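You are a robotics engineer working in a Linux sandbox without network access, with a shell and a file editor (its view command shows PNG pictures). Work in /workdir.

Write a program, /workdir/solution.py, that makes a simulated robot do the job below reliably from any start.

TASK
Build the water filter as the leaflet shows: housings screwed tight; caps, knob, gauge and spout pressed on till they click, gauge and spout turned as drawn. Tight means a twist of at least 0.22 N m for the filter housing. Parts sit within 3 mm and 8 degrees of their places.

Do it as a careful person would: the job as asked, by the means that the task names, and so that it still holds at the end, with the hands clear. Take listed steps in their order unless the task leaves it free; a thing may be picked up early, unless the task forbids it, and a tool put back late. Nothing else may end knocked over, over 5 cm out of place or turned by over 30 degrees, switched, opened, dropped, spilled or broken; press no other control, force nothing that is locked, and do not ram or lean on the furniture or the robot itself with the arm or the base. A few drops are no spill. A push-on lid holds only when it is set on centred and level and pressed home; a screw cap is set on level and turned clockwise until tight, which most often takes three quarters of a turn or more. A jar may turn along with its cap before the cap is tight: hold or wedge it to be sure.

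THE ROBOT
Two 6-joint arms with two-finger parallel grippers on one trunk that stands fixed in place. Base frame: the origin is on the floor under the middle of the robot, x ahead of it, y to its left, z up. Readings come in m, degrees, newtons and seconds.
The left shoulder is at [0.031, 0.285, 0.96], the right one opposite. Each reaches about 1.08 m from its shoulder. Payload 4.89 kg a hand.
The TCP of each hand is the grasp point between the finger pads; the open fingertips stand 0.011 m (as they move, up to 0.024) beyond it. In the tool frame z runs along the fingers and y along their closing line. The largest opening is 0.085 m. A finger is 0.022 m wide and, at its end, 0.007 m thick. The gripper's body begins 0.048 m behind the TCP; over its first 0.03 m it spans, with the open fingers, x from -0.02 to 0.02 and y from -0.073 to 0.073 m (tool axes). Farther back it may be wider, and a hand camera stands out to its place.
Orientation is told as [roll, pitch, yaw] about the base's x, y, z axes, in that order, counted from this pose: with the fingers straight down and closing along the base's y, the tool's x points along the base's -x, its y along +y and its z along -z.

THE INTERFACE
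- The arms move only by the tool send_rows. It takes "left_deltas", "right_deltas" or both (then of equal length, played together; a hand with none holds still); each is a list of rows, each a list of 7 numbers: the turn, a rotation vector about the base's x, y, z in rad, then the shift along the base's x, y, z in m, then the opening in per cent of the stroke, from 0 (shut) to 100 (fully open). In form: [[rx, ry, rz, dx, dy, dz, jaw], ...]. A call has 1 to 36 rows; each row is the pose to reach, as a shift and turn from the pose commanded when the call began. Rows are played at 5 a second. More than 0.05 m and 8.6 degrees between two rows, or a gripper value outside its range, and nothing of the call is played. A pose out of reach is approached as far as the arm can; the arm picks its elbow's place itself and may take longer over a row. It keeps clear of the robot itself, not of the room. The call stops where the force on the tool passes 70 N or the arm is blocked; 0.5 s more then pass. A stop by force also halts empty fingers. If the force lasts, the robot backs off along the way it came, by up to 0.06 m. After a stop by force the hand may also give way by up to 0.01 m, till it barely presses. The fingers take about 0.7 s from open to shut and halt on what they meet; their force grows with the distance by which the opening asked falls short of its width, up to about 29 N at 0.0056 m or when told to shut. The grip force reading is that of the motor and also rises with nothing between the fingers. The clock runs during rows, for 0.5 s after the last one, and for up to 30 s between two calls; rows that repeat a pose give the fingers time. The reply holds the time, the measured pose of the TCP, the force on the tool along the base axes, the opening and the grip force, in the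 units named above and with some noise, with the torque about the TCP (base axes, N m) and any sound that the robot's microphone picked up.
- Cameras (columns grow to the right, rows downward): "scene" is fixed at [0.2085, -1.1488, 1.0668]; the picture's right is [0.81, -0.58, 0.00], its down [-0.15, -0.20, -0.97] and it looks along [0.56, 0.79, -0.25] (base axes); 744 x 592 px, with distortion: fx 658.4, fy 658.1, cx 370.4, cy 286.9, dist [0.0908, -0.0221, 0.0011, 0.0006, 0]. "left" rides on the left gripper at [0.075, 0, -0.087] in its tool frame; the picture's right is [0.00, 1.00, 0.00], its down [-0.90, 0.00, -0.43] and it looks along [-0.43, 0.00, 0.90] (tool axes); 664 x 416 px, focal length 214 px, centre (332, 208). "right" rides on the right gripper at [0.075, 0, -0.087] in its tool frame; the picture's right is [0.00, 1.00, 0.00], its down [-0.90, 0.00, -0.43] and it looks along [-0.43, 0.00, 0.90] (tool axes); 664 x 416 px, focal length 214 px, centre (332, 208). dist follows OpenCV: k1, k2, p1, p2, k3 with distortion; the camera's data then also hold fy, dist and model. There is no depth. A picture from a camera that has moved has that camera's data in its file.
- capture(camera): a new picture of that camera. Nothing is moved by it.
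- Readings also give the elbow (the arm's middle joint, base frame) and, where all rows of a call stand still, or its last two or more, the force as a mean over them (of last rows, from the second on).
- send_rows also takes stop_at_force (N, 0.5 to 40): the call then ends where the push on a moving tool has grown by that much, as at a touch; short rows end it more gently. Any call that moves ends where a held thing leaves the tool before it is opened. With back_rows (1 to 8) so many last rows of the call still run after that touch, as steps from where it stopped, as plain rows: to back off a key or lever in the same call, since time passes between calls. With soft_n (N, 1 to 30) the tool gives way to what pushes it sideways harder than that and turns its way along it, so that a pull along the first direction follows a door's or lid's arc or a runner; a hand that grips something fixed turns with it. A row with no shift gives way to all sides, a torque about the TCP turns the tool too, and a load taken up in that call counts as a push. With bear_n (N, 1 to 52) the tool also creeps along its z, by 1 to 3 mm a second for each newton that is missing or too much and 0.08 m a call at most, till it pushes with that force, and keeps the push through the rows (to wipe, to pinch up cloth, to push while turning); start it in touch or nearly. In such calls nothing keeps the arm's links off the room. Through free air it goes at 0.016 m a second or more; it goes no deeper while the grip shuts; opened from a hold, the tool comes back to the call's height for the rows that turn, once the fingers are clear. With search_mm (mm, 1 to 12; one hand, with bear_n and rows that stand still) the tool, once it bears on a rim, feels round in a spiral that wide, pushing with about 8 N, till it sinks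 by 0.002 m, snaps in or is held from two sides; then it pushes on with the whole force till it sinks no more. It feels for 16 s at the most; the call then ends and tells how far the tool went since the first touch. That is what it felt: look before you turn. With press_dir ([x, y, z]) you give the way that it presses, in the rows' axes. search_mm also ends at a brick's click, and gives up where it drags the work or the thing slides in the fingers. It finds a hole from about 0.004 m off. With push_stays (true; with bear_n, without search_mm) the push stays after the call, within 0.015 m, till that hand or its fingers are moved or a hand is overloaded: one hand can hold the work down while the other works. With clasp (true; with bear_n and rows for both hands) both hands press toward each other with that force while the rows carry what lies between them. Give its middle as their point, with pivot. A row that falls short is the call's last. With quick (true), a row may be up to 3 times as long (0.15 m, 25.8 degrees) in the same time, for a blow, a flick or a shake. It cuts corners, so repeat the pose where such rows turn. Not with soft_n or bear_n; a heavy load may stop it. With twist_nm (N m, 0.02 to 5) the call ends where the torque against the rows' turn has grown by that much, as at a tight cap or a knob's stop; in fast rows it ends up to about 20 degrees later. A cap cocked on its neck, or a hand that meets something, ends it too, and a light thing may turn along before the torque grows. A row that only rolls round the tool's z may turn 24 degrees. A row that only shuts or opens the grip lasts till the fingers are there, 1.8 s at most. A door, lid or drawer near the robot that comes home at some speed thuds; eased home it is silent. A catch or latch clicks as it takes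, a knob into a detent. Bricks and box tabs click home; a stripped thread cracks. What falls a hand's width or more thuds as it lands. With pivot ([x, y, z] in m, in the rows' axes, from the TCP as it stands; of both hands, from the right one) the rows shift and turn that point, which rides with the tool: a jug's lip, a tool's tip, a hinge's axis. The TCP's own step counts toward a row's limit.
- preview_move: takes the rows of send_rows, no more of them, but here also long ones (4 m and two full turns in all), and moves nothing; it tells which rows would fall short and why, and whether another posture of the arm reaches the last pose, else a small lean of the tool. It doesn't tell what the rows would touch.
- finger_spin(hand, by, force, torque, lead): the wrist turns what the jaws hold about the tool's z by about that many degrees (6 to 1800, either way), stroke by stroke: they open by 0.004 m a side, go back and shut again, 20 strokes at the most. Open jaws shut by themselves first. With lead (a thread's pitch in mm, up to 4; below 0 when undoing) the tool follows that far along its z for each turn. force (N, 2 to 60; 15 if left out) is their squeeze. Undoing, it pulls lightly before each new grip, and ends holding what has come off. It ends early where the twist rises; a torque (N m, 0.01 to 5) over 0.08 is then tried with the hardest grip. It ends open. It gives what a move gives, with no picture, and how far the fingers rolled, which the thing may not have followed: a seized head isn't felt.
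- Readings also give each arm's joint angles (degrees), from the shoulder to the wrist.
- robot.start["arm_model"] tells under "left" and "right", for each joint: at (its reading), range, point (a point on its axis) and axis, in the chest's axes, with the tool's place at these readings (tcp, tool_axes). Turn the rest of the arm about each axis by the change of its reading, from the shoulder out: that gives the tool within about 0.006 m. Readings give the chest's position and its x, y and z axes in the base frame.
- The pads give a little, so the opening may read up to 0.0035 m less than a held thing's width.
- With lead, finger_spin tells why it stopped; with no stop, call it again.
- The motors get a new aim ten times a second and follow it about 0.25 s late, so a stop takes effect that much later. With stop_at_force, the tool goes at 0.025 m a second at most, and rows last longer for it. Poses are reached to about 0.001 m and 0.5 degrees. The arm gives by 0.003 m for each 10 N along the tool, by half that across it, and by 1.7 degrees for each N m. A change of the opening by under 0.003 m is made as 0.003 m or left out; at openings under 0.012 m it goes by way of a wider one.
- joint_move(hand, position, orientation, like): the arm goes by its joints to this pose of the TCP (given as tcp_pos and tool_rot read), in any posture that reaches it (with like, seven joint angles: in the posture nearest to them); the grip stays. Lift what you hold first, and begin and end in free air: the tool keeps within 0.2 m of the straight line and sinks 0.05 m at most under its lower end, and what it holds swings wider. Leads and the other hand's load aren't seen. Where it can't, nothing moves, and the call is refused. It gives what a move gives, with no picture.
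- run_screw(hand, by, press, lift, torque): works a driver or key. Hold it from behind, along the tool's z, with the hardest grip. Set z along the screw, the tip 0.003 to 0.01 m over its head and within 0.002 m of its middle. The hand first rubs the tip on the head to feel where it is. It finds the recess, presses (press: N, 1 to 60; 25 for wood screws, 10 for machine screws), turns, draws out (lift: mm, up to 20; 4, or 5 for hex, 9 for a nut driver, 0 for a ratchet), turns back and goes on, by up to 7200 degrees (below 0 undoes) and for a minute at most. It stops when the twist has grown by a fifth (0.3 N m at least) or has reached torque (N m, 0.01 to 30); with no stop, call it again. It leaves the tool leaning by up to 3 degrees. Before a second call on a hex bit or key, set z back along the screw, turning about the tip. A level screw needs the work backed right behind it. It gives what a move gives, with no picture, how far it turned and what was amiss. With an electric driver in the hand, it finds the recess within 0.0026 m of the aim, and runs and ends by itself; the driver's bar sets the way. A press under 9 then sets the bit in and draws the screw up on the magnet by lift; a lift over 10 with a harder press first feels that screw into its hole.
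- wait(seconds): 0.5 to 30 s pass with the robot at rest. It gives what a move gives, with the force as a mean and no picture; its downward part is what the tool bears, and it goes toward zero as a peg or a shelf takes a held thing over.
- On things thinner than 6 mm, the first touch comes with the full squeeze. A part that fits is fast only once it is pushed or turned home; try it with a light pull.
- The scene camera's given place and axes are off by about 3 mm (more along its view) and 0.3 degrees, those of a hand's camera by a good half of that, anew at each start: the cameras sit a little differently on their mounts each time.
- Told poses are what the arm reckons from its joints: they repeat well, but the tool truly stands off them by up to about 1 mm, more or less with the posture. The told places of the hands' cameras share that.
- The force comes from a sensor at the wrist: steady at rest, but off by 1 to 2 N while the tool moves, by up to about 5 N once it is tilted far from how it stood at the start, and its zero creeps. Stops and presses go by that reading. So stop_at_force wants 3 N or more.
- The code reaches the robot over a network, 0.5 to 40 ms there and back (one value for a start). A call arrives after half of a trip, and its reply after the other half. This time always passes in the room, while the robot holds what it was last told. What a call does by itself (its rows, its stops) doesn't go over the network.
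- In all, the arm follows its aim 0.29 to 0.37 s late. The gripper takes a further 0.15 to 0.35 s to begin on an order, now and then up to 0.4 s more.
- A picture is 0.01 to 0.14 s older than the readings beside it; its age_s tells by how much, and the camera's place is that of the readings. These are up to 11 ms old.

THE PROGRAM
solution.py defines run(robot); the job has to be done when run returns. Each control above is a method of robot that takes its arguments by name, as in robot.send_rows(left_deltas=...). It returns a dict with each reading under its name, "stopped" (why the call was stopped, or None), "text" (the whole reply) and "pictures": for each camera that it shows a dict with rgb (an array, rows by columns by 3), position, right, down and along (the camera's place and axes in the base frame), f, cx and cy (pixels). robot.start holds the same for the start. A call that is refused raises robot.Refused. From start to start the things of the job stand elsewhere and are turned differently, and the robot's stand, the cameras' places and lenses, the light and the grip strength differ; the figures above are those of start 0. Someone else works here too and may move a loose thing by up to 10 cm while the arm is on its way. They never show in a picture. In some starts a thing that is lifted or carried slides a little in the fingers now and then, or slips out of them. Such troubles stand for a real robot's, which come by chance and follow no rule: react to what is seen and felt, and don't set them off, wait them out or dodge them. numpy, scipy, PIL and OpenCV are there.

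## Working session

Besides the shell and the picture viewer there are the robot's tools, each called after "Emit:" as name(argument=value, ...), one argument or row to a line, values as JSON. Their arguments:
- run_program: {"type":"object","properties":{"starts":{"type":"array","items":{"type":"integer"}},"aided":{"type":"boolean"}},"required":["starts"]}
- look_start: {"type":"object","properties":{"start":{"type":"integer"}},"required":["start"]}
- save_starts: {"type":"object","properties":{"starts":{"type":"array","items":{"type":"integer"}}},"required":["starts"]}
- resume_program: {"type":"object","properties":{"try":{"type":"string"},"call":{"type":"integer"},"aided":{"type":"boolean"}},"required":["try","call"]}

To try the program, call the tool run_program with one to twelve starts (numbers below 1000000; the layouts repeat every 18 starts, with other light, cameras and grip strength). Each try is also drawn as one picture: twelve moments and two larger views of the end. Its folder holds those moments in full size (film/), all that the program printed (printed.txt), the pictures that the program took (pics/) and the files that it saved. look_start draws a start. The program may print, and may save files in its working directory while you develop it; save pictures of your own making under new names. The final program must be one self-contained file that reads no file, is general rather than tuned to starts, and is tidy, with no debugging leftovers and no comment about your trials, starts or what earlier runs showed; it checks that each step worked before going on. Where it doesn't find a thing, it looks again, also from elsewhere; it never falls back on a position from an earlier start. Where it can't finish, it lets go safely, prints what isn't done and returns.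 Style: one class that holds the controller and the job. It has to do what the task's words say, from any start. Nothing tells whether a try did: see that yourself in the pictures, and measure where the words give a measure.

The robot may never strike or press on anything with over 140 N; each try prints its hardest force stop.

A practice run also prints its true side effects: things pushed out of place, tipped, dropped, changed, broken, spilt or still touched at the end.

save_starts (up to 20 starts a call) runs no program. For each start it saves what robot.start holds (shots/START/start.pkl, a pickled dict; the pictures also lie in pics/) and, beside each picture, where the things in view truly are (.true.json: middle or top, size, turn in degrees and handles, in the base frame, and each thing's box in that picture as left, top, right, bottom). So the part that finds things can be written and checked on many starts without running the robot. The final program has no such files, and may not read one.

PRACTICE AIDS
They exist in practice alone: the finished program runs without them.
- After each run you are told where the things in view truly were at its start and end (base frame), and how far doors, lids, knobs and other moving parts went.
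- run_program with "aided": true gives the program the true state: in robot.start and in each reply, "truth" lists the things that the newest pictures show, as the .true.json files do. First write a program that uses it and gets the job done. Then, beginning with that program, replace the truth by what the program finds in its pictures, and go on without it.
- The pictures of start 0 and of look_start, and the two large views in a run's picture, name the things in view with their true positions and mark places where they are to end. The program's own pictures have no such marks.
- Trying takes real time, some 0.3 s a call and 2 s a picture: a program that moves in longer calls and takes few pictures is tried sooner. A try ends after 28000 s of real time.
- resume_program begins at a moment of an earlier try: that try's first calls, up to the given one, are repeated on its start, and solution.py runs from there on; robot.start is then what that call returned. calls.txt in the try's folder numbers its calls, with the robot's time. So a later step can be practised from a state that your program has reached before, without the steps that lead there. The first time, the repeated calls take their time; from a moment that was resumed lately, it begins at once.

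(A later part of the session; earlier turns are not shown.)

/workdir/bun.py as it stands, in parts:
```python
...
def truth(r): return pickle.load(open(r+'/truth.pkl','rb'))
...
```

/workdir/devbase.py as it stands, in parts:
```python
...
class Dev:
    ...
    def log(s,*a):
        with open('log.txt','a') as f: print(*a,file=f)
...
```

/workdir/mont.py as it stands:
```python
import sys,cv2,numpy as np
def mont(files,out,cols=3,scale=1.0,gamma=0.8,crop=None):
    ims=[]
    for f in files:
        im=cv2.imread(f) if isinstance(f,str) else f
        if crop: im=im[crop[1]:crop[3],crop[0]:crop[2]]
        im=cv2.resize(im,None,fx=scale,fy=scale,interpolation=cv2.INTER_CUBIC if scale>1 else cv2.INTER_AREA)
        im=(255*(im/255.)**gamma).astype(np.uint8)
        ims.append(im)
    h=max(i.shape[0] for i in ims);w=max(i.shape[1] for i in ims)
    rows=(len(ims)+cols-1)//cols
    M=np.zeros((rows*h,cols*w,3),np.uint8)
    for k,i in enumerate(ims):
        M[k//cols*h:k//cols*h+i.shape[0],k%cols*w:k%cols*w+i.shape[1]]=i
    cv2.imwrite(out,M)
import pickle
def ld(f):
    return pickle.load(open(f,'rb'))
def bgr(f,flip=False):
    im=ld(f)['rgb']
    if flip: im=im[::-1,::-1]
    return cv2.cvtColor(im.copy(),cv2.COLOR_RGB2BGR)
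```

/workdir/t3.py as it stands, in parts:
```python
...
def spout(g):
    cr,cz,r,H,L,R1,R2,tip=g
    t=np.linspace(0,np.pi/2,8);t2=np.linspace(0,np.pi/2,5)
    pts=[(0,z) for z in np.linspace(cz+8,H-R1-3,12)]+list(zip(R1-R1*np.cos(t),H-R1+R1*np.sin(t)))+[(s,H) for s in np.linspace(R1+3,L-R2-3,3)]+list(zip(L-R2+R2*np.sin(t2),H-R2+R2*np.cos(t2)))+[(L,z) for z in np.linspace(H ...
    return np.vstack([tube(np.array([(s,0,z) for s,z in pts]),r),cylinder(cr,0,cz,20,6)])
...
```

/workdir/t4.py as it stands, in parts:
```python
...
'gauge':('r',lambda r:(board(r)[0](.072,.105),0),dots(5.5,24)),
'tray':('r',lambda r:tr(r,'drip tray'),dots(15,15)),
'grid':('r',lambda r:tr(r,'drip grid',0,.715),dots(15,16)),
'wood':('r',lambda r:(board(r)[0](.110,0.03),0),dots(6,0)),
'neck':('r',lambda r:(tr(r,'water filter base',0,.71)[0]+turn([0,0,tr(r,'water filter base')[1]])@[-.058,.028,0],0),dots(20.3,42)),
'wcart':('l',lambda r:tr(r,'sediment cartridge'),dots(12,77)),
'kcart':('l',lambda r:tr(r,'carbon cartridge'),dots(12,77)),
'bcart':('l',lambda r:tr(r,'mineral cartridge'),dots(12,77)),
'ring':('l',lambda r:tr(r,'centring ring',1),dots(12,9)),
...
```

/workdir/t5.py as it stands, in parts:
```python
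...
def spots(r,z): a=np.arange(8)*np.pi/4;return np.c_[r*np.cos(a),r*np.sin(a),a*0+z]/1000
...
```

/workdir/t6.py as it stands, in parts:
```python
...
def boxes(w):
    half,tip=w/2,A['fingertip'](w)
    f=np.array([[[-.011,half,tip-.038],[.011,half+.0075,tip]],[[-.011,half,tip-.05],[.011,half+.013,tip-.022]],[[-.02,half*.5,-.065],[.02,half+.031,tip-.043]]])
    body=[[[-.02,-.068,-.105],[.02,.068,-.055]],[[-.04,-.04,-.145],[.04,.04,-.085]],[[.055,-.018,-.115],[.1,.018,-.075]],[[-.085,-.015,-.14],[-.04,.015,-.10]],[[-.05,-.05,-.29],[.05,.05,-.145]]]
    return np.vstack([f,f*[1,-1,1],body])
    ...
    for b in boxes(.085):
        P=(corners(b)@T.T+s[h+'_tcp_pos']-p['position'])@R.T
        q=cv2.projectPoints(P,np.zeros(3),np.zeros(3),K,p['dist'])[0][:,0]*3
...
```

View /workdir/v/a.png

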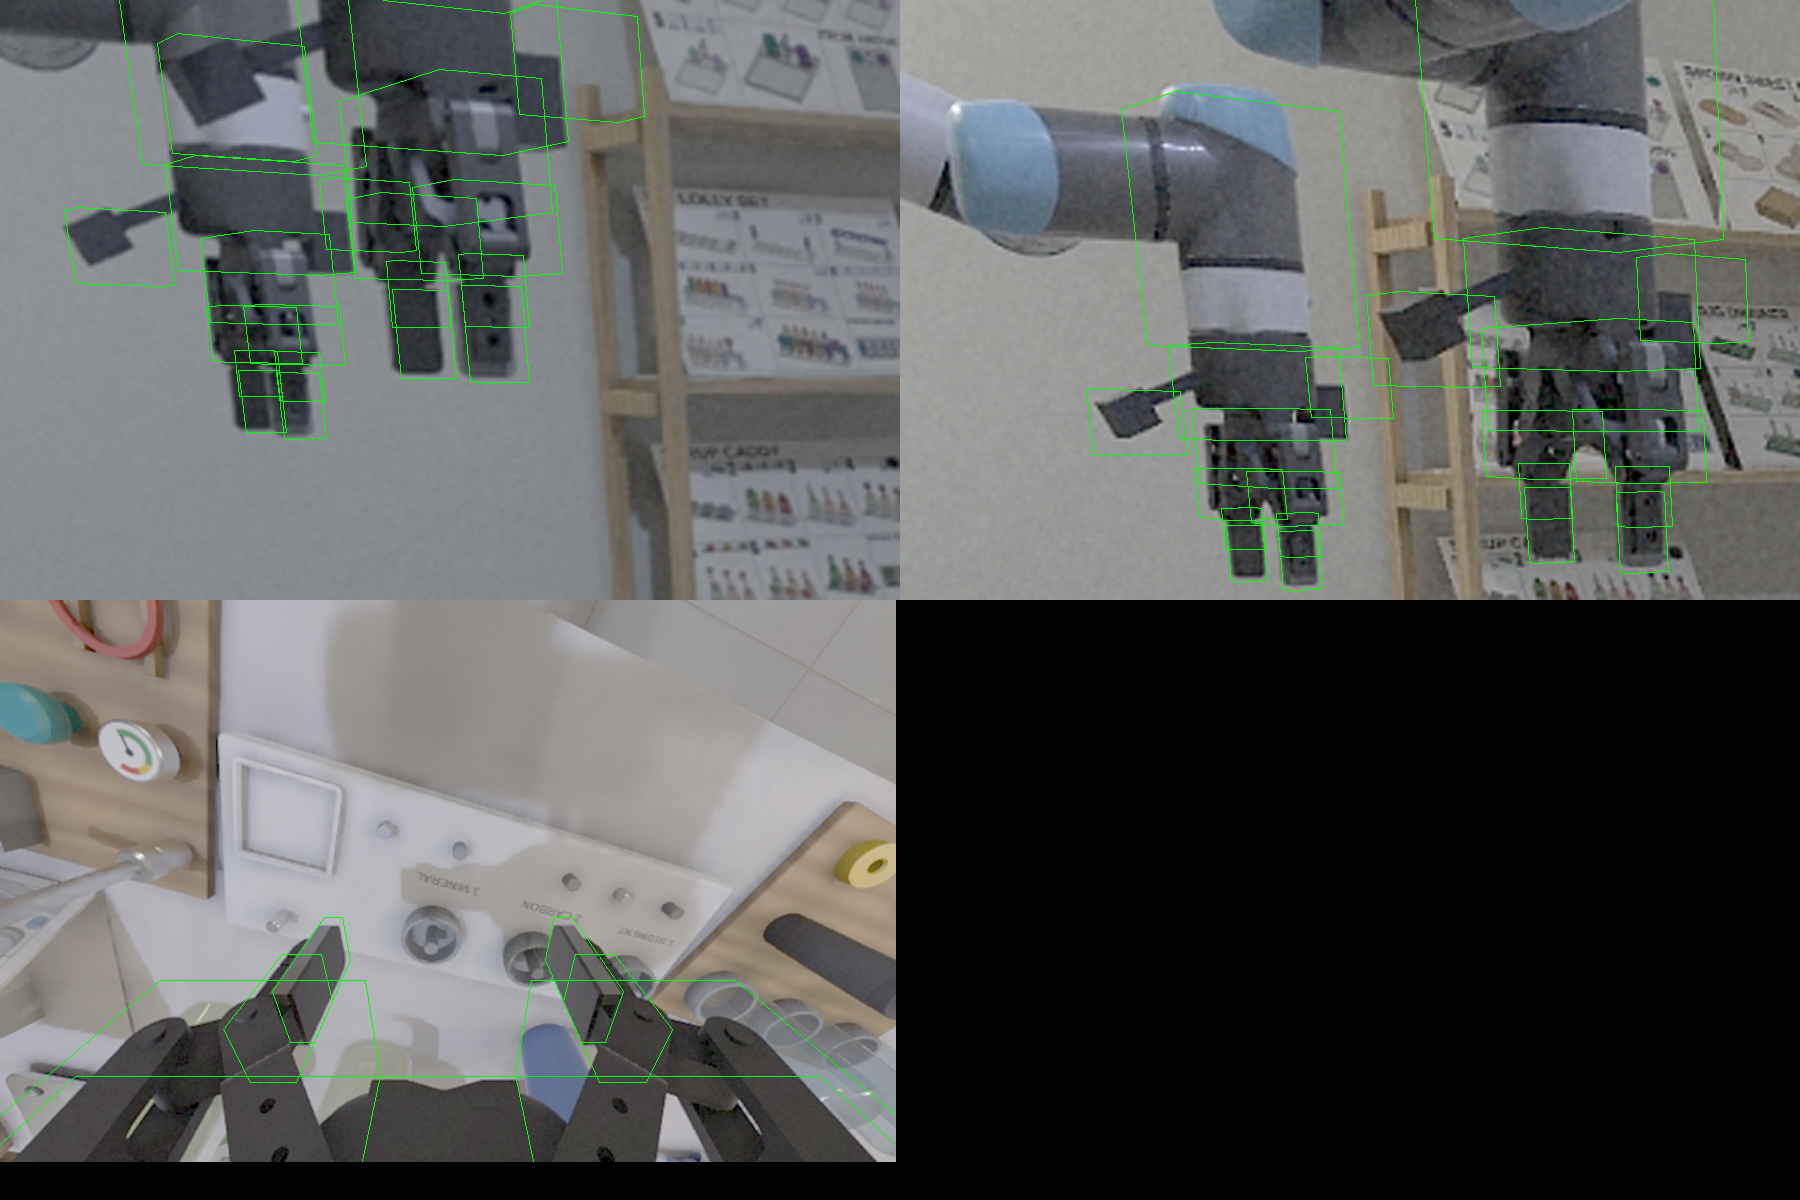

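```bash
cd /workdir && cat > src/a_head.py <<'E'
"""Builds the water filter: seals, cartridges, centring rings, housings, caps, gauge, knob, tray, grid, spout.

Parts are found by laying their edges and colours onto the pictures of the hand cameras. The tables of
shapes are written in millimetres, with the origin under the middle of a part. All else is in metres and
degrees, and a pose is a 4 x 4 matrix.
"""
import time  #D
from itertools import product
from types import SimpleNamespace as Record

import cv2
import numpy as np
from numpy.linalg import inv, norm
from scipy.spatial.transform import Rotation

UP = np.array([0.0, 0.0, 1.0])
TABLE, BOARD, RAILS, DECK = 0.710, 0.719, 0.726, 0.738  # heights of what parts rest on
CELL = 0.003                                            # of the map of the table
MAP = np.stack(np.meshgrid(np.arange(0.42, 1.05, CELL), np.arange(-0.85, 0.7, CELL), indexing='ij'), -1)
SIDES = {'left': 1, 'right': -1}
STROKE = 0.085
STIFFNESS = 2400                                        # N/m, of the arm along the tool
HOVER = 0.012                                           # a part is lined up this far over its socket
THREAD_TRAVEL, THREAD_PITCH = 0.009, 0.003
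TIGHT = 0.36                                            # N m, well over the twist that is asked
SURVEY = {'left': [(0.65, 0.17), (0.78, 0.20), (0.78, 0.36), (0.65, 0.42)],
          'right': [(0.65, -0.66), (0.78, -0.58), (0.65, -0.42), (0.78, -0.32), (0.71, -0.12)]}


# Poses

def pose(place=(0, 0, 0), roll=0, pitch=0, yaw=0):
    matrix = np.eye(4)
    matrix[:3, :3] = Rotation.from_euler('xyz', [roll, pitch, yaw], degrees=True).as_matrix()
    matrix[:3, 3] = place
    return matrix


def tool_pose(place, roll=0, pitch=0, yaw=0):
    return pose(place, roll, pitch, yaw) * [-1, 1, -1, 1]


def apply(matrix, points):
    return np.asarray(points) @ matrix[:3, :3].T + matrix[:3, 3]


def raised(matrix, height):
    return pose(height * UP) @ matrix


def nudged(matrix, change, frame):
    """The pose after a shift (mm) and a turn along and about the axes of the frame."""
    return frame @ pose(np.divide(change[:3], 1000), *change[3:6]) @ inv(frame) @ matrix


def apart(first, second):
    """The distance and the angle between two poses."""
    turn = Rotation.from_matrix(first[:3, :3] @ second[:3, :3].T)
    return norm(first[:3, 3] - second[:3, 3]), np.degrees(turn.magnitude())


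def tilt(matrix):
    return np.degrees(np.arccos(np.clip(matrix[2, 2], -1, 1)))


def heading(matrix):
    """The yaw of poses whose y axis is about level."""
    return np.degrees(np.arctan2(-matrix[..., 0, 1], matrix[..., 1, 1]))


def wrap(angle, period=360):
    return (angle + period / 2) % period - period / 2


SPINS = np.array([pose(yaw=yaw) for yaw in range(0, 360, 10)])


# The arms and hands

def fingertip(opening):
    """How far the fingertips stand beyond the TCP."""
    return 0.0113 + 0.0572 * (np.sqrt(1 - (opening / 0.1144 - 0.103) ** 2) - 0.767)


def hand_boxes(opening):
    """The hand as boxes in the tool frame: pads, fingers, links, palm, flange, camera, plug and wrist."""
    half, tip = opening / 2, fingertip(opening)
    finger = np.array([[[-0.011, half, tip - 0.038], [0.011, half + 0.0075, tip]],
                       [[-0.011, half, tip - 0.05], [0.011, half + 0.0125, tip - 0.015]],
                       [[-0.02, half - 0.003, -0.065], [0.02, half + 0.031, tip - 0.044]]])
    body = [[[-0.02, -0.068, -0.105], [0.02, 0.068, -0.055]], [[-0.04, -0.04, -0.145], [0.04, 0.04, -0.09]],
            [[0.055, -0.018, -0.115], [0.1, 0.018, -0.075]], [[-0.068, -0.015, -0.12], [-0.03, 0.015, -0.08]],
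            [[-0.045, -0.045, -0.29], [0.045, 0.045, -0.145]]]
    return np.vstack([np.stack([finger, finger * [1, -1, 1]], 1).reshape(6, 2, 3), body])


def corners(boxes):
    return np.stack([boxes[:, ends, [0, 1, 2]] for ends in product((0, 1), repeat=3)], 1)


def distance_to_boxes(points, boxes, frames):
    """For each frame, the least distance between the points and the boxes that ride on it."""
    local = ((points - frames[:, None, :3, 3]) @ frames[:, :3, :3]).astype(np.float32)
    squares = [(np.maximum(abs(local - box.mean(0)) - abs(box[1] - box[0]) / 2, 0) ** 2).sum(2).min(1, initial=1)
               for box in boxes.astype(np.float32)]
    return np.sqrt(np.min(squares, axis=0))


def arm_posture(hand, tools):
    """For tool poses: the arm's bearing, and where the forearm ends, ahead of and above the shoulder."""
    fingers = tools[..., :3, 2]
    x, y, z = (tools[..., :3, 3] - 0.2423 * fingers - [0.06, 0.42 * SIDES[hand], 0.96]).T
    bearing = np.arctan2(y, x) + SIDES[hand] * np.arcsin(np.minimum(0.1333 / np.hypot(x, y), 1))
    cos, sin = np.cos(bearing), np.sin(bearing)
    slope = np.arctan2(fingers[..., 0] * cos + fingers[..., 1] * sin, -fingers[..., 2])
    return np.degrees(bearing), x * cos + y * sin - 0.0997 * np.cos(slope), z - 0.0997 * np.sin(slope)


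def reachable(hand, tools, span=0.803, twist=150):
    bearing, ahead, above = arm_posture(hand, tools)
    return (np.hypot(ahead, above) < span) & (above > -0.11) & (abs(wrap(heading(tools) - bearing)) < twist)


def between(hand, start, end, shares):
    """Tool poses on the straight way; the wrist turns the way round that its joint allows."""
    ends = []
    for tool in (start, end):
        roll, pitch, yaw = Rotation.from_matrix(tool[:3, :3] * [-1, 1, -1]).as_euler('xyz', degrees=True)
        bearing = arm_posture(hand, tool)[0]
        ends.append(np.r_[tool[:3, 3], roll, pitch, bearing + wrap(yaw - bearing)])
    values = ends[0] + np.outer(shares, ends[1] - ends[0])
    return np.array([tool_pose(value[:3], *value[3:]) for value in values]), norm((ends[1] - ends[0])[3:])


# The parts

def edge_rows(points, along, face, wall, radius=0.0):
    """Edge samples: place, direction, the normals of the two faces that meet there, and a radius.

    With a radius, the sample lies on the outline of a round body about that place and direction.
    """
    columns = [np.broadcast_to(column, points.shape) for column in (points / 1000, along, face, wall)]
    return np.hstack(columns + [np.full((len(points), 1), radius / 1000)])


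def ring_of(radius, z, count=8):
    angles = np.linspace(0, 2 * np.pi, count, endpoint=False)
    return np.c_[radius * np.cos(angles), radius * np.sin(angles), np.full(count, z)]


def circle(radius, z, face=1, wall=False):
    out = ring_of(1, 0, int(np.clip(1.8 * radius, 12, 36)))
    return edge_rows(radius * out + z * UP, np.cross(UP, out), face * UP, out if wall else face * UP)


def square(half, z, face=1, wall=False):
    out = np.repeat(ring_of(1, 0, 4), 8, axis=0)
    along = np.cross(UP, out)
    points = half * (out + np.tile(np.linspace(-0.82, 0.82, 8), 4)[:, None] * along) + z * UP
    return edge_rows(points, along, face * UP, out if wall else face * UP)


def bars(offsets, half, z):
    points = np.array([(x, y, z) for x in offsets for y in np.linspace(-half, half, 4)])
    return edge_rows(points, [0, 1, 0], UP, UP)


def tube(path, radius):
    along = np.gradient(path, axis=0)
    along /= norm(along, axis=1, keepdims=True)
    return np.vstack([edge_rows(path, along, 0, 0, side * radius) for side in (1, -1)])


def flanks(radius, low, high):
    count = int(np.clip((high - low) / 4, 2, 12))
    return tube(np.linspace(low, high, 2 * count + 1)[1::2, None] * UP, radius)


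def cylinder(radius, low, high):
    return np.vstack([circle(radius, high, 1, True), circle(radius, low, -1, True), flanks(radius, low, high)])


def bend(x, z, radius, start, count):
    angles = np.radians(np.linspace(start, start - 90, count))
    return np.c_[x + radius * np.cos(angles), 0 * angles, z + radius * np.sin(angles)]


def placed(shape, matrix):
    turned = [shape[:, first:first + 3] @ matrix[:3, :3].T for first in (3, 6, 9)]
    return np.hstack([apply(matrix, shape[:, :3]), *turned, shape[:, 12:]])


def hull_of(shape):
    """Points on the surface of a shape."""
    shape = shape[shape[:, 12] >= 0]
    cos, sin, _ = ring_of(1, 0, 10).T[..., None, None]
    around = cos * np.cross(shape[:, 3:6], [0, 1, 0]) + sin * [0, 1, 0]
    return np.unique((shape[:, :3] + shape[:, 12:] * around).reshape(-1, 3).round(4), axis=0)


def make_kind(shape, spots, finish, rests=(0, 90, 180), period=0, faces=10, least=0.5, sway=0, **sizes):
    """A kind of part.

    spots: where its colour shows; finish: how it is fitted; rests: tilts at which it can lie; period: the
    turn after which it looks the same (0 if round); faces: the turn between the sides that can be gripped;
    least: the match that counts as seen; sway: how far it may lean where it stands. Of the sizes, pinch and
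    offset tell where it is gripped, depth how far the fingertips go past there, floor how low they may go,
    and entry how far the part sinks into its socket.
    """
    sizes = {name: size / 1000 for name, size in {'offset': 0, 'floor': 0, 'spare': 12, **sizes}.items()}
    shape = np.vstack(shape)
    hull = np.vstack([hull_of(shape), 0 * UP, sizes['height'] * UP])
    return Record(shape=shape, hull=hull, spots=spots / 1000, finish=finish, rests=rests, period=period,
                  faces=faces, least=least, sway=sway, opening=sizes['width'] + sizes['spare'], **sizes)


ARCH = np.vstack([np.linspace(37, 97, 12)[:, None] * UP, bend(32.6, 101.4, 32.6, 180, 8),
                  np.linspace([37, 0, 134], [50, 0, 134], 3), bend(54.6, 118.2, 15.8, 90, 5),
                  np.linspace([70.4, 0, 114], [70.4, 0, 101], 3)])
SEAL = make_kind([circle(27.6, 3.8, 1, True), circle(27.6, 1, -1, True), circle(22.4, 3.8)], ring_of(25, 4),
                 'drop', rests=(0,), height=5, pinch=2.5, depth=0.5, offset=24.6, width=6.7, spare=8.5, entry=15)
CARTRIDGE = make_kind([cylinder(16.5, 0.5, 77.2), circle(5, 88.5)], ring_of(12, 76), 'set', rests=(0, 90),
                      height=90, pinch=62, depth=12, width=33, entry=23)
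RING = make_kind([cylinder(18, 1.5, 9.2), circle(5.2, 9.2)], ring_of(12, 8), 'set', rests=(0,),
                 height=10, pinch=6, depth=4, width=36, entry=12)
HOUSING = make_kind([cylinder(27.1, 1.2, 15.3), circle(22.5, 15.3), flanks(26.5, 15, 99), circle(26.5, 99, 1, True)],
                    ring_of(24.7, 14), 'screw', least=0.4, height=104, pinch=86, depth=10, width=54, entry=76)
CAP = make_kind([cylinder(11, 0.5, 14.4), circle(9.4, 17.1), circle(5.2, 0, -1)], ring_of(7.5, 13), 'press',
                height=17.1, pinch=8.5, depth=5, width=21.5, entry=10)
GAUGE = make_kind([cylinder(17, 11.4, 22.3), circle(15.3, 24), circle(7.5, 0, -1)], ring_of(6, 24), 'press',
                  period=360, height=24, pinch=17, depth=6, width=34, entry=10)
KNOB = make_kind([cylinder(15, 13.1, 21.1), circle(12.4, 25.6), circle(7.5, 0, -1)], ring_of(8, 22), 'press',
                 height=26, pinch=17, depth=8, width=30, entry=10)
TRAY = make_kind([square(27.3, 21, 1, True), square(24, 21), square(26.8, 0.5, -1, True)], ring_of(15, 15), 'set',
                 period=90, faces=90, height=22, pinch=17, depth=5, floor=8, width=54, entry=7)
GRID = make_kind([square(23.2, 15.6, 1, True), square(23, 0, -1, True), circle(5.6, 34.7)], ring_of(15, 15), 'set',
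                 period=180, height=35, pinch=28, depth=9, floor=17.5, width=11.8, entry=19)
SPOUT = make_kind([cylinder(12, 0, 29), tube(ARCH, 5)], ARCH[::3], 'press', rests=(0,), period=360, faces=180,
                  least=0.36, sway=3, height=134, pinch=92, depth=12, width=10.9, entry=17)
NECK = make_kind([cylinder(22.1, 28, 42.6), circle(18.5, 42.6), circle(5, 51)], ring_of(20.3, 42), None,
                 height=52, width=44)
POST, SPOUT_POST, FRAME = cylinder(4.9, 28, 37.6), cylinder(4.9, 28, 44.6), square(27.4, 34.2)
NECKS = [(-0.140, 0.028), (-0.058, 0.028), (0.024, 0.028)]
DECK_HALF = np.array([0.182, 0.072])

# The leaflet: name, kind, colour, socket, place on the base (to the right and to the back), height and yaw.
STEPS = [
    *[(f'seal {n + 1}', SEAL, 'red', None, neck, DECK, 0) for n, neck in enumerate(NECKS)],
    ('sediment cartridge', CARTRIDGE, 'white', NECK.shape, NECKS[0], DECK, 0),
    ('carbon cartridge', CARTRIDGE, 'black', NECK.shape, NECKS[1], DECK, 0),
    ('mineral cartridge', CARTRIDGE, 'blue', NECK.shape, NECKS[2], DECK, 0),
    *[(f'centring ring {n + 1}', RING, 'yellow', None, neck, 0.816, 0) for n, neck in enumerate(NECKS)],
    *[(f'housing {n + 1}', HOUSING, 'grey', None, neck, 0.743, 0) for n, neck in enumerate(NECKS)],
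    ('white cap', CAP, 'white', POST, (-0.140, -0.042), DECK, 0),
    ('black cap', CAP, 'black', POST, (-0.058, -0.042), DECK, 0),
    ('blue cap', CAP, 'blue', POST, (0.024, -0.042), DECK, 0),
    ('gauge', GAUGE, 'white', POST, (-0.099, -0.042), DECK, 0),
    ('knob', KNOB, 'teal', POST, (0.074, -0.042), DECK, 0),
    ('drip tray', TRAY, 'grey', FRAME, (0.135, -0.029), DECK, 0),
    ('drip grid', GRID, 'grey', None, (0.135, -0.029), 0.7415, 0),
    ('spout', SPOUT, 'busy', SPOUT_POST, (0.135, 0.046), DECK, -90),
]


def resting(kind, lean):
    """The pose of a part that lies at this tilt on a surface at height zero."""
    turned = pose(pitch=lean)
    return raised(turned, -apply(turned, kind.hull)[:, 2].min())


def middle(kind, matrix):
    return apply(matrix, kind.height / 2 * UP)


def grip_on(kind, lean, back=0.0, aside=0.0):
    """The tool's pose in the frame of a part that it holds."""
    beyond = fingertip(kind.width) - kind.depth + back
    return tool_pose([0, kind.offset, kind.pinch], pitch=lean) @ pose([aside, 0, -beyond])


E
cat > src/b_vision.py <<'E'
# Vision

def project(view, points):
    local = (points - view.place) @ view.axes.T
    return view.centre + view.f * local[..., :2] / np.maximum(local[..., 2:], 1e-3)


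def sample(image, pixels):
    rows = pixels.reshape(-1, pixels.shape[-2], 2).astype(np.float32)
    found = [cv2.remap(image, rows[first:first + 30000], None, cv2.INTER_LINEAR)
             for first in range(0, len(rows), 30000)]
    return np.concatenate(found).reshape(pixels.shape[:-1] + image.shape[2:])


def hidden(view, bodies):
    """The view without the pixels that the bodies (each a set of points) cover."""
    free = view.free.copy()
    for points in bodies:
        border = cv2.convexHull(np.clip(project(view, points), -9999, 9999).round().astype(np.int32))
        cv2.fillConvexPoly(free, border, 0)
        cv2.polylines(free, [border], True, 0, 3)
    return Record(**{**vars(view), 'free': free})


def remounted(view, mount):
    """The view with its camera shifted (mm) and turned along and about its own axes."""
    return Record(**{**vars(view), 'place': view.place + mount[:3] @ view.axes / 1000,
                     'axes': pose(0, *mount[3:])[:3, :3] @ view.axes})


def make_view(picture, tool, opening):
    """A picture with its camera, edge directions and colour classes; the hand itself is masked out."""
    rgb = picture['rgb'].astype(np.float32)
    left, _, right = np.linalg.svd([picture['right'], picture['down'], picture['along']])
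    view = Record(place=np.array(picture['position']), axes=left @ right, f=picture['f'],
                  centre=np.array([picture['cx'], picture['cy']]) - 0.5,
                  free=np.pad(np.ones(np.subtract(rgb.shape[:2], 6), np.uint8), 3))
    view = hidden(view, apply(tool, corners(hand_boxes(opening)[:7])))
    view.rgb = picture['rgb']  #D

    pixels = cv2.blur(rgb, (5, 5))[view.free > 0]
    darkest = pixels.min(1)
    low, high = np.percentile(darkest, [80, 96])
    rgb /= pixels[(darkest >= low) & (darkest <= high)].mean(0)

    even = cv2.GaussianBlur(np.sqrt(rgb), (0, 0), 0.6)
    grey = even.mean(2, keepdims=True)
    view.shades = np.dstack([grey, 2 * (even - grey)])
    smooth = cv2.GaussianBlur(view.shades, (0, 0), 0.7)
    gx, gy = (cv2.Sobel(smooth, -1, *order, scale=1 / 8) for order in ((1, 0), (0, 1)))
    xx, yy, xy = (gx * gx).sum(2), (gy * gy).sum(2), (gx * gy).sum(2)
    energy = xx + yy + max(6 * float(np.median((xx + yy)[view.free > 0])), 0.006 ** 2)
    view.grain = np.dstack([(xx - yy) / energy, 2 * xy / energy])

    logs = np.log(cv2.blur(rgb, (3, 3)) + 0.004)
    red, blue, light = logs[..., 0] - logs[..., 1], logs[..., 2] - logs[..., 1], logs.mean(2)
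    view.tints = np.dstack([red, blue, light])
    plain = (abs(red) < 0.17) & (abs(blue) < 0.3)
    classes = {'red': (red > 0.5) & (blue > -0.7), 'yellow': (red > 0) & (blue + 2 * red < -0.15),
               'teal': (red < -0.3) & (blue < 0.22), 'blue': (red < -0.3) & (blue > 0.25),
               'white': plain & (light - 2 * blue > -0.8), 'black': plain & (light - 2 * blue < -0.65),
               'grey': plain, 'wood': red - blue > 0.42,
               'busy': cv2.blur(norm(view.grain, axis=2) * view.free, (15, 15)) > 0.16}
    view.classes = {name: mask.astype(np.uint8) for name, mask in classes.items()}
    return view


def outline(view, shape, shifts=0.0):
    """Where a shape's edges lie in the picture, which way they run there, and which of them face the camera."""
    points, along = shape[:, :3] + np.asarray(shifts)[..., None, :] if np.ndim(shifts) else shape[:, :3].copy(), shape[:, 3:6]
    sight = view.place - points
    seen = np.maximum((sight * shape[:, 6:9]).sum(-1), (sight * shape[:, 9:12]).sum(-1)) >= 0
    round_ = shape[:, 12] != 0
    if round_.any():
        side = np.cross(along[round_], sight[..., round_, :])
        distance = norm(side, axis=-1, keepdims=True) + 1e-9
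        side /= distance
        radius = shape[round_, 12:]
        sine = np.clip(radius / distance, -1, 1)
        points[..., round_, :] += radius * (side * np.sqrt(1 - sine ** 2) + np.cross(side, along[round_]) * sine)
        seen[..., round_] = abs(sine[..., 0]) < 0.8
    local, along = (points - view.place) @ view.axes.T, along @ view.axes.T
    depth = np.maximum(local[..., 2:], 1e-3)
    run = along[:, :2] * depth - local[..., :2] * along[:, 2:]
    return view.centre + view.f * local[..., :2] / depth, run / (norm(run, axis=-1, keepdims=True) + 1e-12), seen


def average(views, points, shifts, doubt, measure):
    """For each shift of the points, the mean of what the nearby views measure on their free pixels.

    The doubt is the share of one view's worth of nothing that is added, so that little evidence counts little.
    """
    shifts = np.zeros((1, 3)) if shifts is None else shifts
    total, count = np.zeros(len(shifts)), np.full(len(shifts), doubt * len(points))
    for view in views:
        near = norm(points.mean(0) + shifts - view.place, axis=1) < 0.44
        if near.any():
            pixels, values, seen = measure(view, shifts[near])
            seen = seen * sample(view.free, pixels)
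            total[near] += (values * seen).sum(1)
            count[near] += seen.sum(1)
    return total / count


def match(views, shape, shifts=None):
    """How well the pictures' edges run along those of the shape, from about 0 to 1, for each shift."""
    def measure(view, near):
        pixels, run, seen = outline(view, shape, near)
        grain, x, y = sample(view.grain, pixels), run[..., 0], run[..., 1]
        return pixels, grain[..., 0] * (y * y - x * x) - 2 * grain[..., 1] * x * y, seen
    return average(views, shape[:, :3], shifts, 0.15, measure)


def share(views, colour, spots, shifts=None):
    """The share of the spots that show this colour, for each shift."""
    def measure(view, near):
        pixels = project(view, spots + near[:, None])
        return pixels, sample(view.classes[colour], pixels), 1.0
    return average(views, spots, shifts, 0.15, measure)


def nearest_edges(view, shape, reach):
    """For each sample of a shape: the strongest edge within reach (pixels), its normal and its weight."""
    pixels, run, seen = outline(view, shape)
    normal = np.c_[-run[:, 1], run[:, 0]]
    steps = np.arange(-reach - 1, reach + 1.01, 0.5)
    lines = pixels[:, None] + steps[:, None] * normal[:, None]
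    profile = sum(sample(view.shades, lines + side * run[:, None]) for side in (-1, 0, 1)) / 3
    slope = norm(profile[:, 2:] - profile[:, :-2], axis=2)
    before, here, after, steps = slope[:, :-2], slope[:, 1:-1], slope[:, 2:], steps[2:-2]
    peaks = np.where((here >= after) & (here > before), here, 0) * np.exp(-0.5 * (steps / reach) ** 2)
    best = np.arange(len(pixels)), peaks.argmax(1)
    curve = np.minimum(before[best] - 2 * here[best] + after[best], -1e-6)
    offsets = steps[best[1]] + 0.25 * np.clip((before[best] - after[best]) / curve, -2, 2)
    edges = pixels + offsets[:, None] * normal
    free = sample(view.free, np.stack([pixels, edges])).min(0)
    return edges, normal, np.clip(peaks.max(1) / 0.04, 0, 1) * seen * free


def fit(model, spread, reaches):
    """The values that lay model(values), a list of views and shapes, onto the pictures' edges.

    The spread tells how far each value is expected from zero; one without spread stays there.
    """
    basis = np.diag(np.array(spread, float))[np.nonzero(spread)]
    units = np.zeros(len(basis))
    for reach in reaches:
        found = [nearest_edges(view, shape, reach) for view, shape in model(units @ basis)]
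        edges, normals, weights = (np.concatenate(column) for column in zip(*found))

        def misses(at):
            return ((np.vstack([outline(*pair)[0] for pair in model(at @ basis)]) - edges) * normals).sum(1)

        miss = misses(units)
        slopes = np.array([(misses(units + 0.01 * axis) - miss) / 0.01 for axis in np.eye(len(units))]).T
        step = np.zeros(len(units))
        for _ in range(8):
            weighted = slopes.T * weights / (1 + ((miss + slopes @ step) / (reach / 5)) ** 2)
            step = -np.linalg.solve(weighted @ slopes + np.eye(len(units)), weighted @ miss + units)
        units = units + step
    return units @ basis


def align(views, shape, start, frame, spread, reaches=(4, 3, 2, 1.5, 1.5)):
    """The match and the pose of a shape, fitted from a start by shifts and turns in the given frame."""
    def model(change):
        moved = placed(shape, nudged(start, change, frame))
        return [(view, moved) for view in views]
    found = nudged(start, fit(model, spread, reaches), frame)
    return match(views, placed(shape, found))[0], found


def align_resting(views, kind, start, reaches=(4, 3, 2, 1.5, 1.5)):
    """The match and the pose of a part that keeps its height and, but for its sway, its tilt."""
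    turns = kind.period or 20 < tilt(start) < 160
    spread = [3, 3, 0, kind.sway, kind.sway, 5 if turns else 0]
    return align(views, kind.shape, start, pose(middle(kind, start)), spread, reaches)


def search(views, kind, colour, lean, cells, most):
    """The best matches and poses of a part that rests at this tilt on any of the cells."""
    rest = resting(kind, lean)
    cells = cells + apply(rest, kind.spots[0])[2] * UP
    for gate in dict.fromkeys(['busy', colour]):
        cells = cells[share(views, gate, np.zeros((1, 3)), cells) > 0.45]
    period = kind.period if lean % 180 == 0 else 360
    found = []
    for yaw in np.arange(0, period or 1, 6 if period == 360 else 10):
        turned = pose(yaw=yaw) @ rest
        turned[:3, 3] -= apply(turned, kind.spots[0])
        shape = placed(kind.shape, turned)
        places = cells[share(views, colour, apply(turned, kind.spots), cells) > 0.5]
        for thinning, keep in ((7, 1500), (3, 200)):
            places = places[np.argsort(-match(views, shape[::thinning], places))[:keep]]
        found += [(score, place, turned) for score, place in zip(match(views, shape, places), places)]
    best = []
    for _, place, turned in sorted(found, key=lambda entry: -entry[0])[:600]:
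        start = turned.copy()
        start[:3, 3] += place
        if len(best) < most and all(norm((start - other)[:2, 3]) > 0.02 for other in best):
            best.append(start)
    return sorted((align_resting(views, kind, start, (2.5, 1.5)) for start in best), key=lambda entry: -entry[0])


def tints_at(views, points):
    """The mean redness, blueness and lightness at the points, over the views that show them."""
    pixels = [project(view, points)[None] for view in views]
    weights = [sample(view.free, at)[0, :, None] / norm(points[0] - view.place) ** 2 + 1e-6
               for view, at in zip(views, pixels)]
    return sum(sample(view.tints, at)[0] * weight for view, at, weight in zip(views, pixels, weights)) / sum(weights)


def bore_is_up(views, cap):
    """Whether the upper face of a standing cap is darker in its middle than at its rim."""
    top = middle(CAP, cap) + CAP.height / 2 * UP
    inner, outer = (np.median(tints_at(views, top + ring_of(radius, 0, 16) / 1000)[:, 2]) for radius in (2.2, 7.6))
    return inner - outer < -0.25


def read_dial(views, gauge):
    """The gauge's pose, turned so that the red, yellow and green band of its dial lies as in its shape."""
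    red, blue, _ = tints_at(views, apply(gauge, ring_of(10.5, 24, 360) / 1000)).T
    angles = (np.arange(360) + 30) % 360 - 30
    bands = [angles < 22, (22 <= angles) & (angles < 67), (67 <= angles) & (angles < 210)]
    pairs = [(red, 1.0 * bands[0] + 0.2 * bands[1] - 0.7 * bands[2]), (blue, -1.0 * bands[1] - 0.4 * bands[2])]
    scores = sum(np.array([(seen - seen.mean()) @ np.roll(drawn, turn) for turn in range(360)]) for seen, drawn in pairs)
    return gauge @ pose(yaw=scores.argmax())


E
python3 - <<'E'
import re
s=open('/workdir/src/b_vision.py').read()
s=s.replace("def outline(view, shape, shifts=0.0):","def outline(view, shape, shifts=np.zeros(3)):")
s=s.replace("points, along = shape[:, :3] + np.asarray(shifts)[..., None, :] if np.ndim(shifts) else shape[:, :3].copy(), shape[:, 3:6]","points, along = shape[:, :3] + shifts[..., None, :], shape[:, 3:6]")
open('/workdir/src/b_vision.py','w').write(s)
E
cat > H.py <<'E'
import glob,pickle,sys,os
os.environ.setdefault('OMP_NUM_THREADS','1')
for f in sorted(glob.glob('/workdir/src/*.py')): exec(compile(open(f).read(),f,'exec'))
from mont import mont,ld
np.set_printoptions(precision=2,suppress=True,linewidth=170)
RUNS=sorted(glob.glob('/workdir/runs/015_*'),key=lambda r:int(r.split('start')[1]))
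M=ld('/workdir/mounts.pkl')
CAM=np.eye(4);CAM[:3,:3]=np.array([[0,1,0],[-.90096,0,-.43389],[-.43389,0,.90096]]).T;CAM[:3,3]=[.075,0,-.087]
def toolof(p):
    C=np.eye(4);C[:3,:3]=np.array([p['right'],p['down'],p['along']]).T;C[:3,3]=p['position'];return C@inv(CAM)
def V(r,n,h=None):
    p=ld(f'{r}/{n}.pkl');v=make_view(p,toolof(p),.085)
    return remounted(v,M[r[9:]][h]) if h else v
def tr(r,name): return [t for t in ld(r+'/truth.pkl') if name in t['name']]
def draw(v,shapes,scale=4,pad=10):
    im=cv2.resize(cv2.cvtColor((255*(v.rgb/255.)**.6).astype(np.uint8),cv2.COLOR_RGB2BGR),None,fx=scale,fy=scale,interpolation=cv2.INTER_CUBIC);A=[]
    for S in shapes:
        q,t,s=outline(v,S);A.append(q)
        for a in q[s]: cv2.circle(im,tuple(np.clip(np.round((a+.5)*scale-.5),-9999,9999).astype(int).tolist()),1,(0,255,0),-1)
    if pad is None: return im
    Q=np.vstack(A);lo=np.clip(Q.min(0)-pad,0,None).astype(int)*scale;hi=(Q.max(0)+pad).astype(int)*scale
    return im[lo[1]:hi[1],lo[0]:hi[0]]
E
cat > t7.py <<'E'
from H import *
ims=[];prof=[]
for r in RUNS:
    t=tr(r,'drip grid')
    if not t: continue
    t=t[0];vs=[V(r,'grid0','r'),V(r,'grid1','r')]
    s,T=align(vs,GRID.shape,pose([*t['centre'][:2],t['foot_top_z'][0]],yaw=t['yaw']),pose(t['centre']),[3,3,1,4,4,5],(6,4,3,2,1.5))
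    v=vs[1];g=np.arange(-28,28,.2);X,Y=np.meshgrid(g,g)
    q=project(v,apply(T,np.stack([X,Y,X*0+15.6],-1)/1000))
    im=sample(v.rgb,q);ims.append(cv2.cvtColor(im,cv2.COLOR_RGB2BGR));print(r[-7:],round(s,2),round(tilt(T),1),t['tilt'],T[2,3].round(4))
    prof.append(im[(abs(Y[:,0])>10)&(abs(Y[:,0])<19)].mean((0,2)))
mont(ims,'v/a.png',6,1,.6)
P=np.mean([p/p.mean() for p in prof],0);P=(P+P[::-1])/2;d=np.gradient(P)
print([(round(g[i]+.1,1),round(d[i],3)) for i in range(141,len(g)-1) if abs(d[i])>=max(abs(d[i-1]),abs(d[i+1])) and abs(d[i])>.01])
E
python3 t7.py
```

```text
_start1 0.62 0.7 0 0.7106
_start2 0.63 0.4 0 0.7193
_start3 0.59 6.4 0 0.7189
_start4 0.62 1.5 0 0.7187
_start5 0.6 0.3 0 0.7101
_start6 0.56 4.6 0 0.7102
_start7 0.61 0.7 0 0.7194
_start8 0.45 3.9 0 0.7101
start15 0.72 1.3 0 0.7193
start16 0.55 7.6 0 0.7102
start17 0.58 6.2 11 0.7104
start18 0.67 5.6 0 0.7101
[(np.float64(1.7), np.float64(0.042)), (np.float64(4.9), np.float64(-0.051)), (np.float64(8.3), np.float64(0.059)), (np.float64(10.1), np.float64(0.015)), (np.float64(11.5), np.float64(-0.077)), (np.float64(14.9), np.float64(0.08)), (np.float64(16.5), np.float64(0.026)), (np.float64(18.1), np.float64(-0.084)), (np.float64(19.9), np.float64(0.086)), (np.float64(21.5), np.float64(-0.018)), (np.float64(23.1), np.float64(-0.053)), (np.float64(26.1), np.float64(-0.014))]
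```

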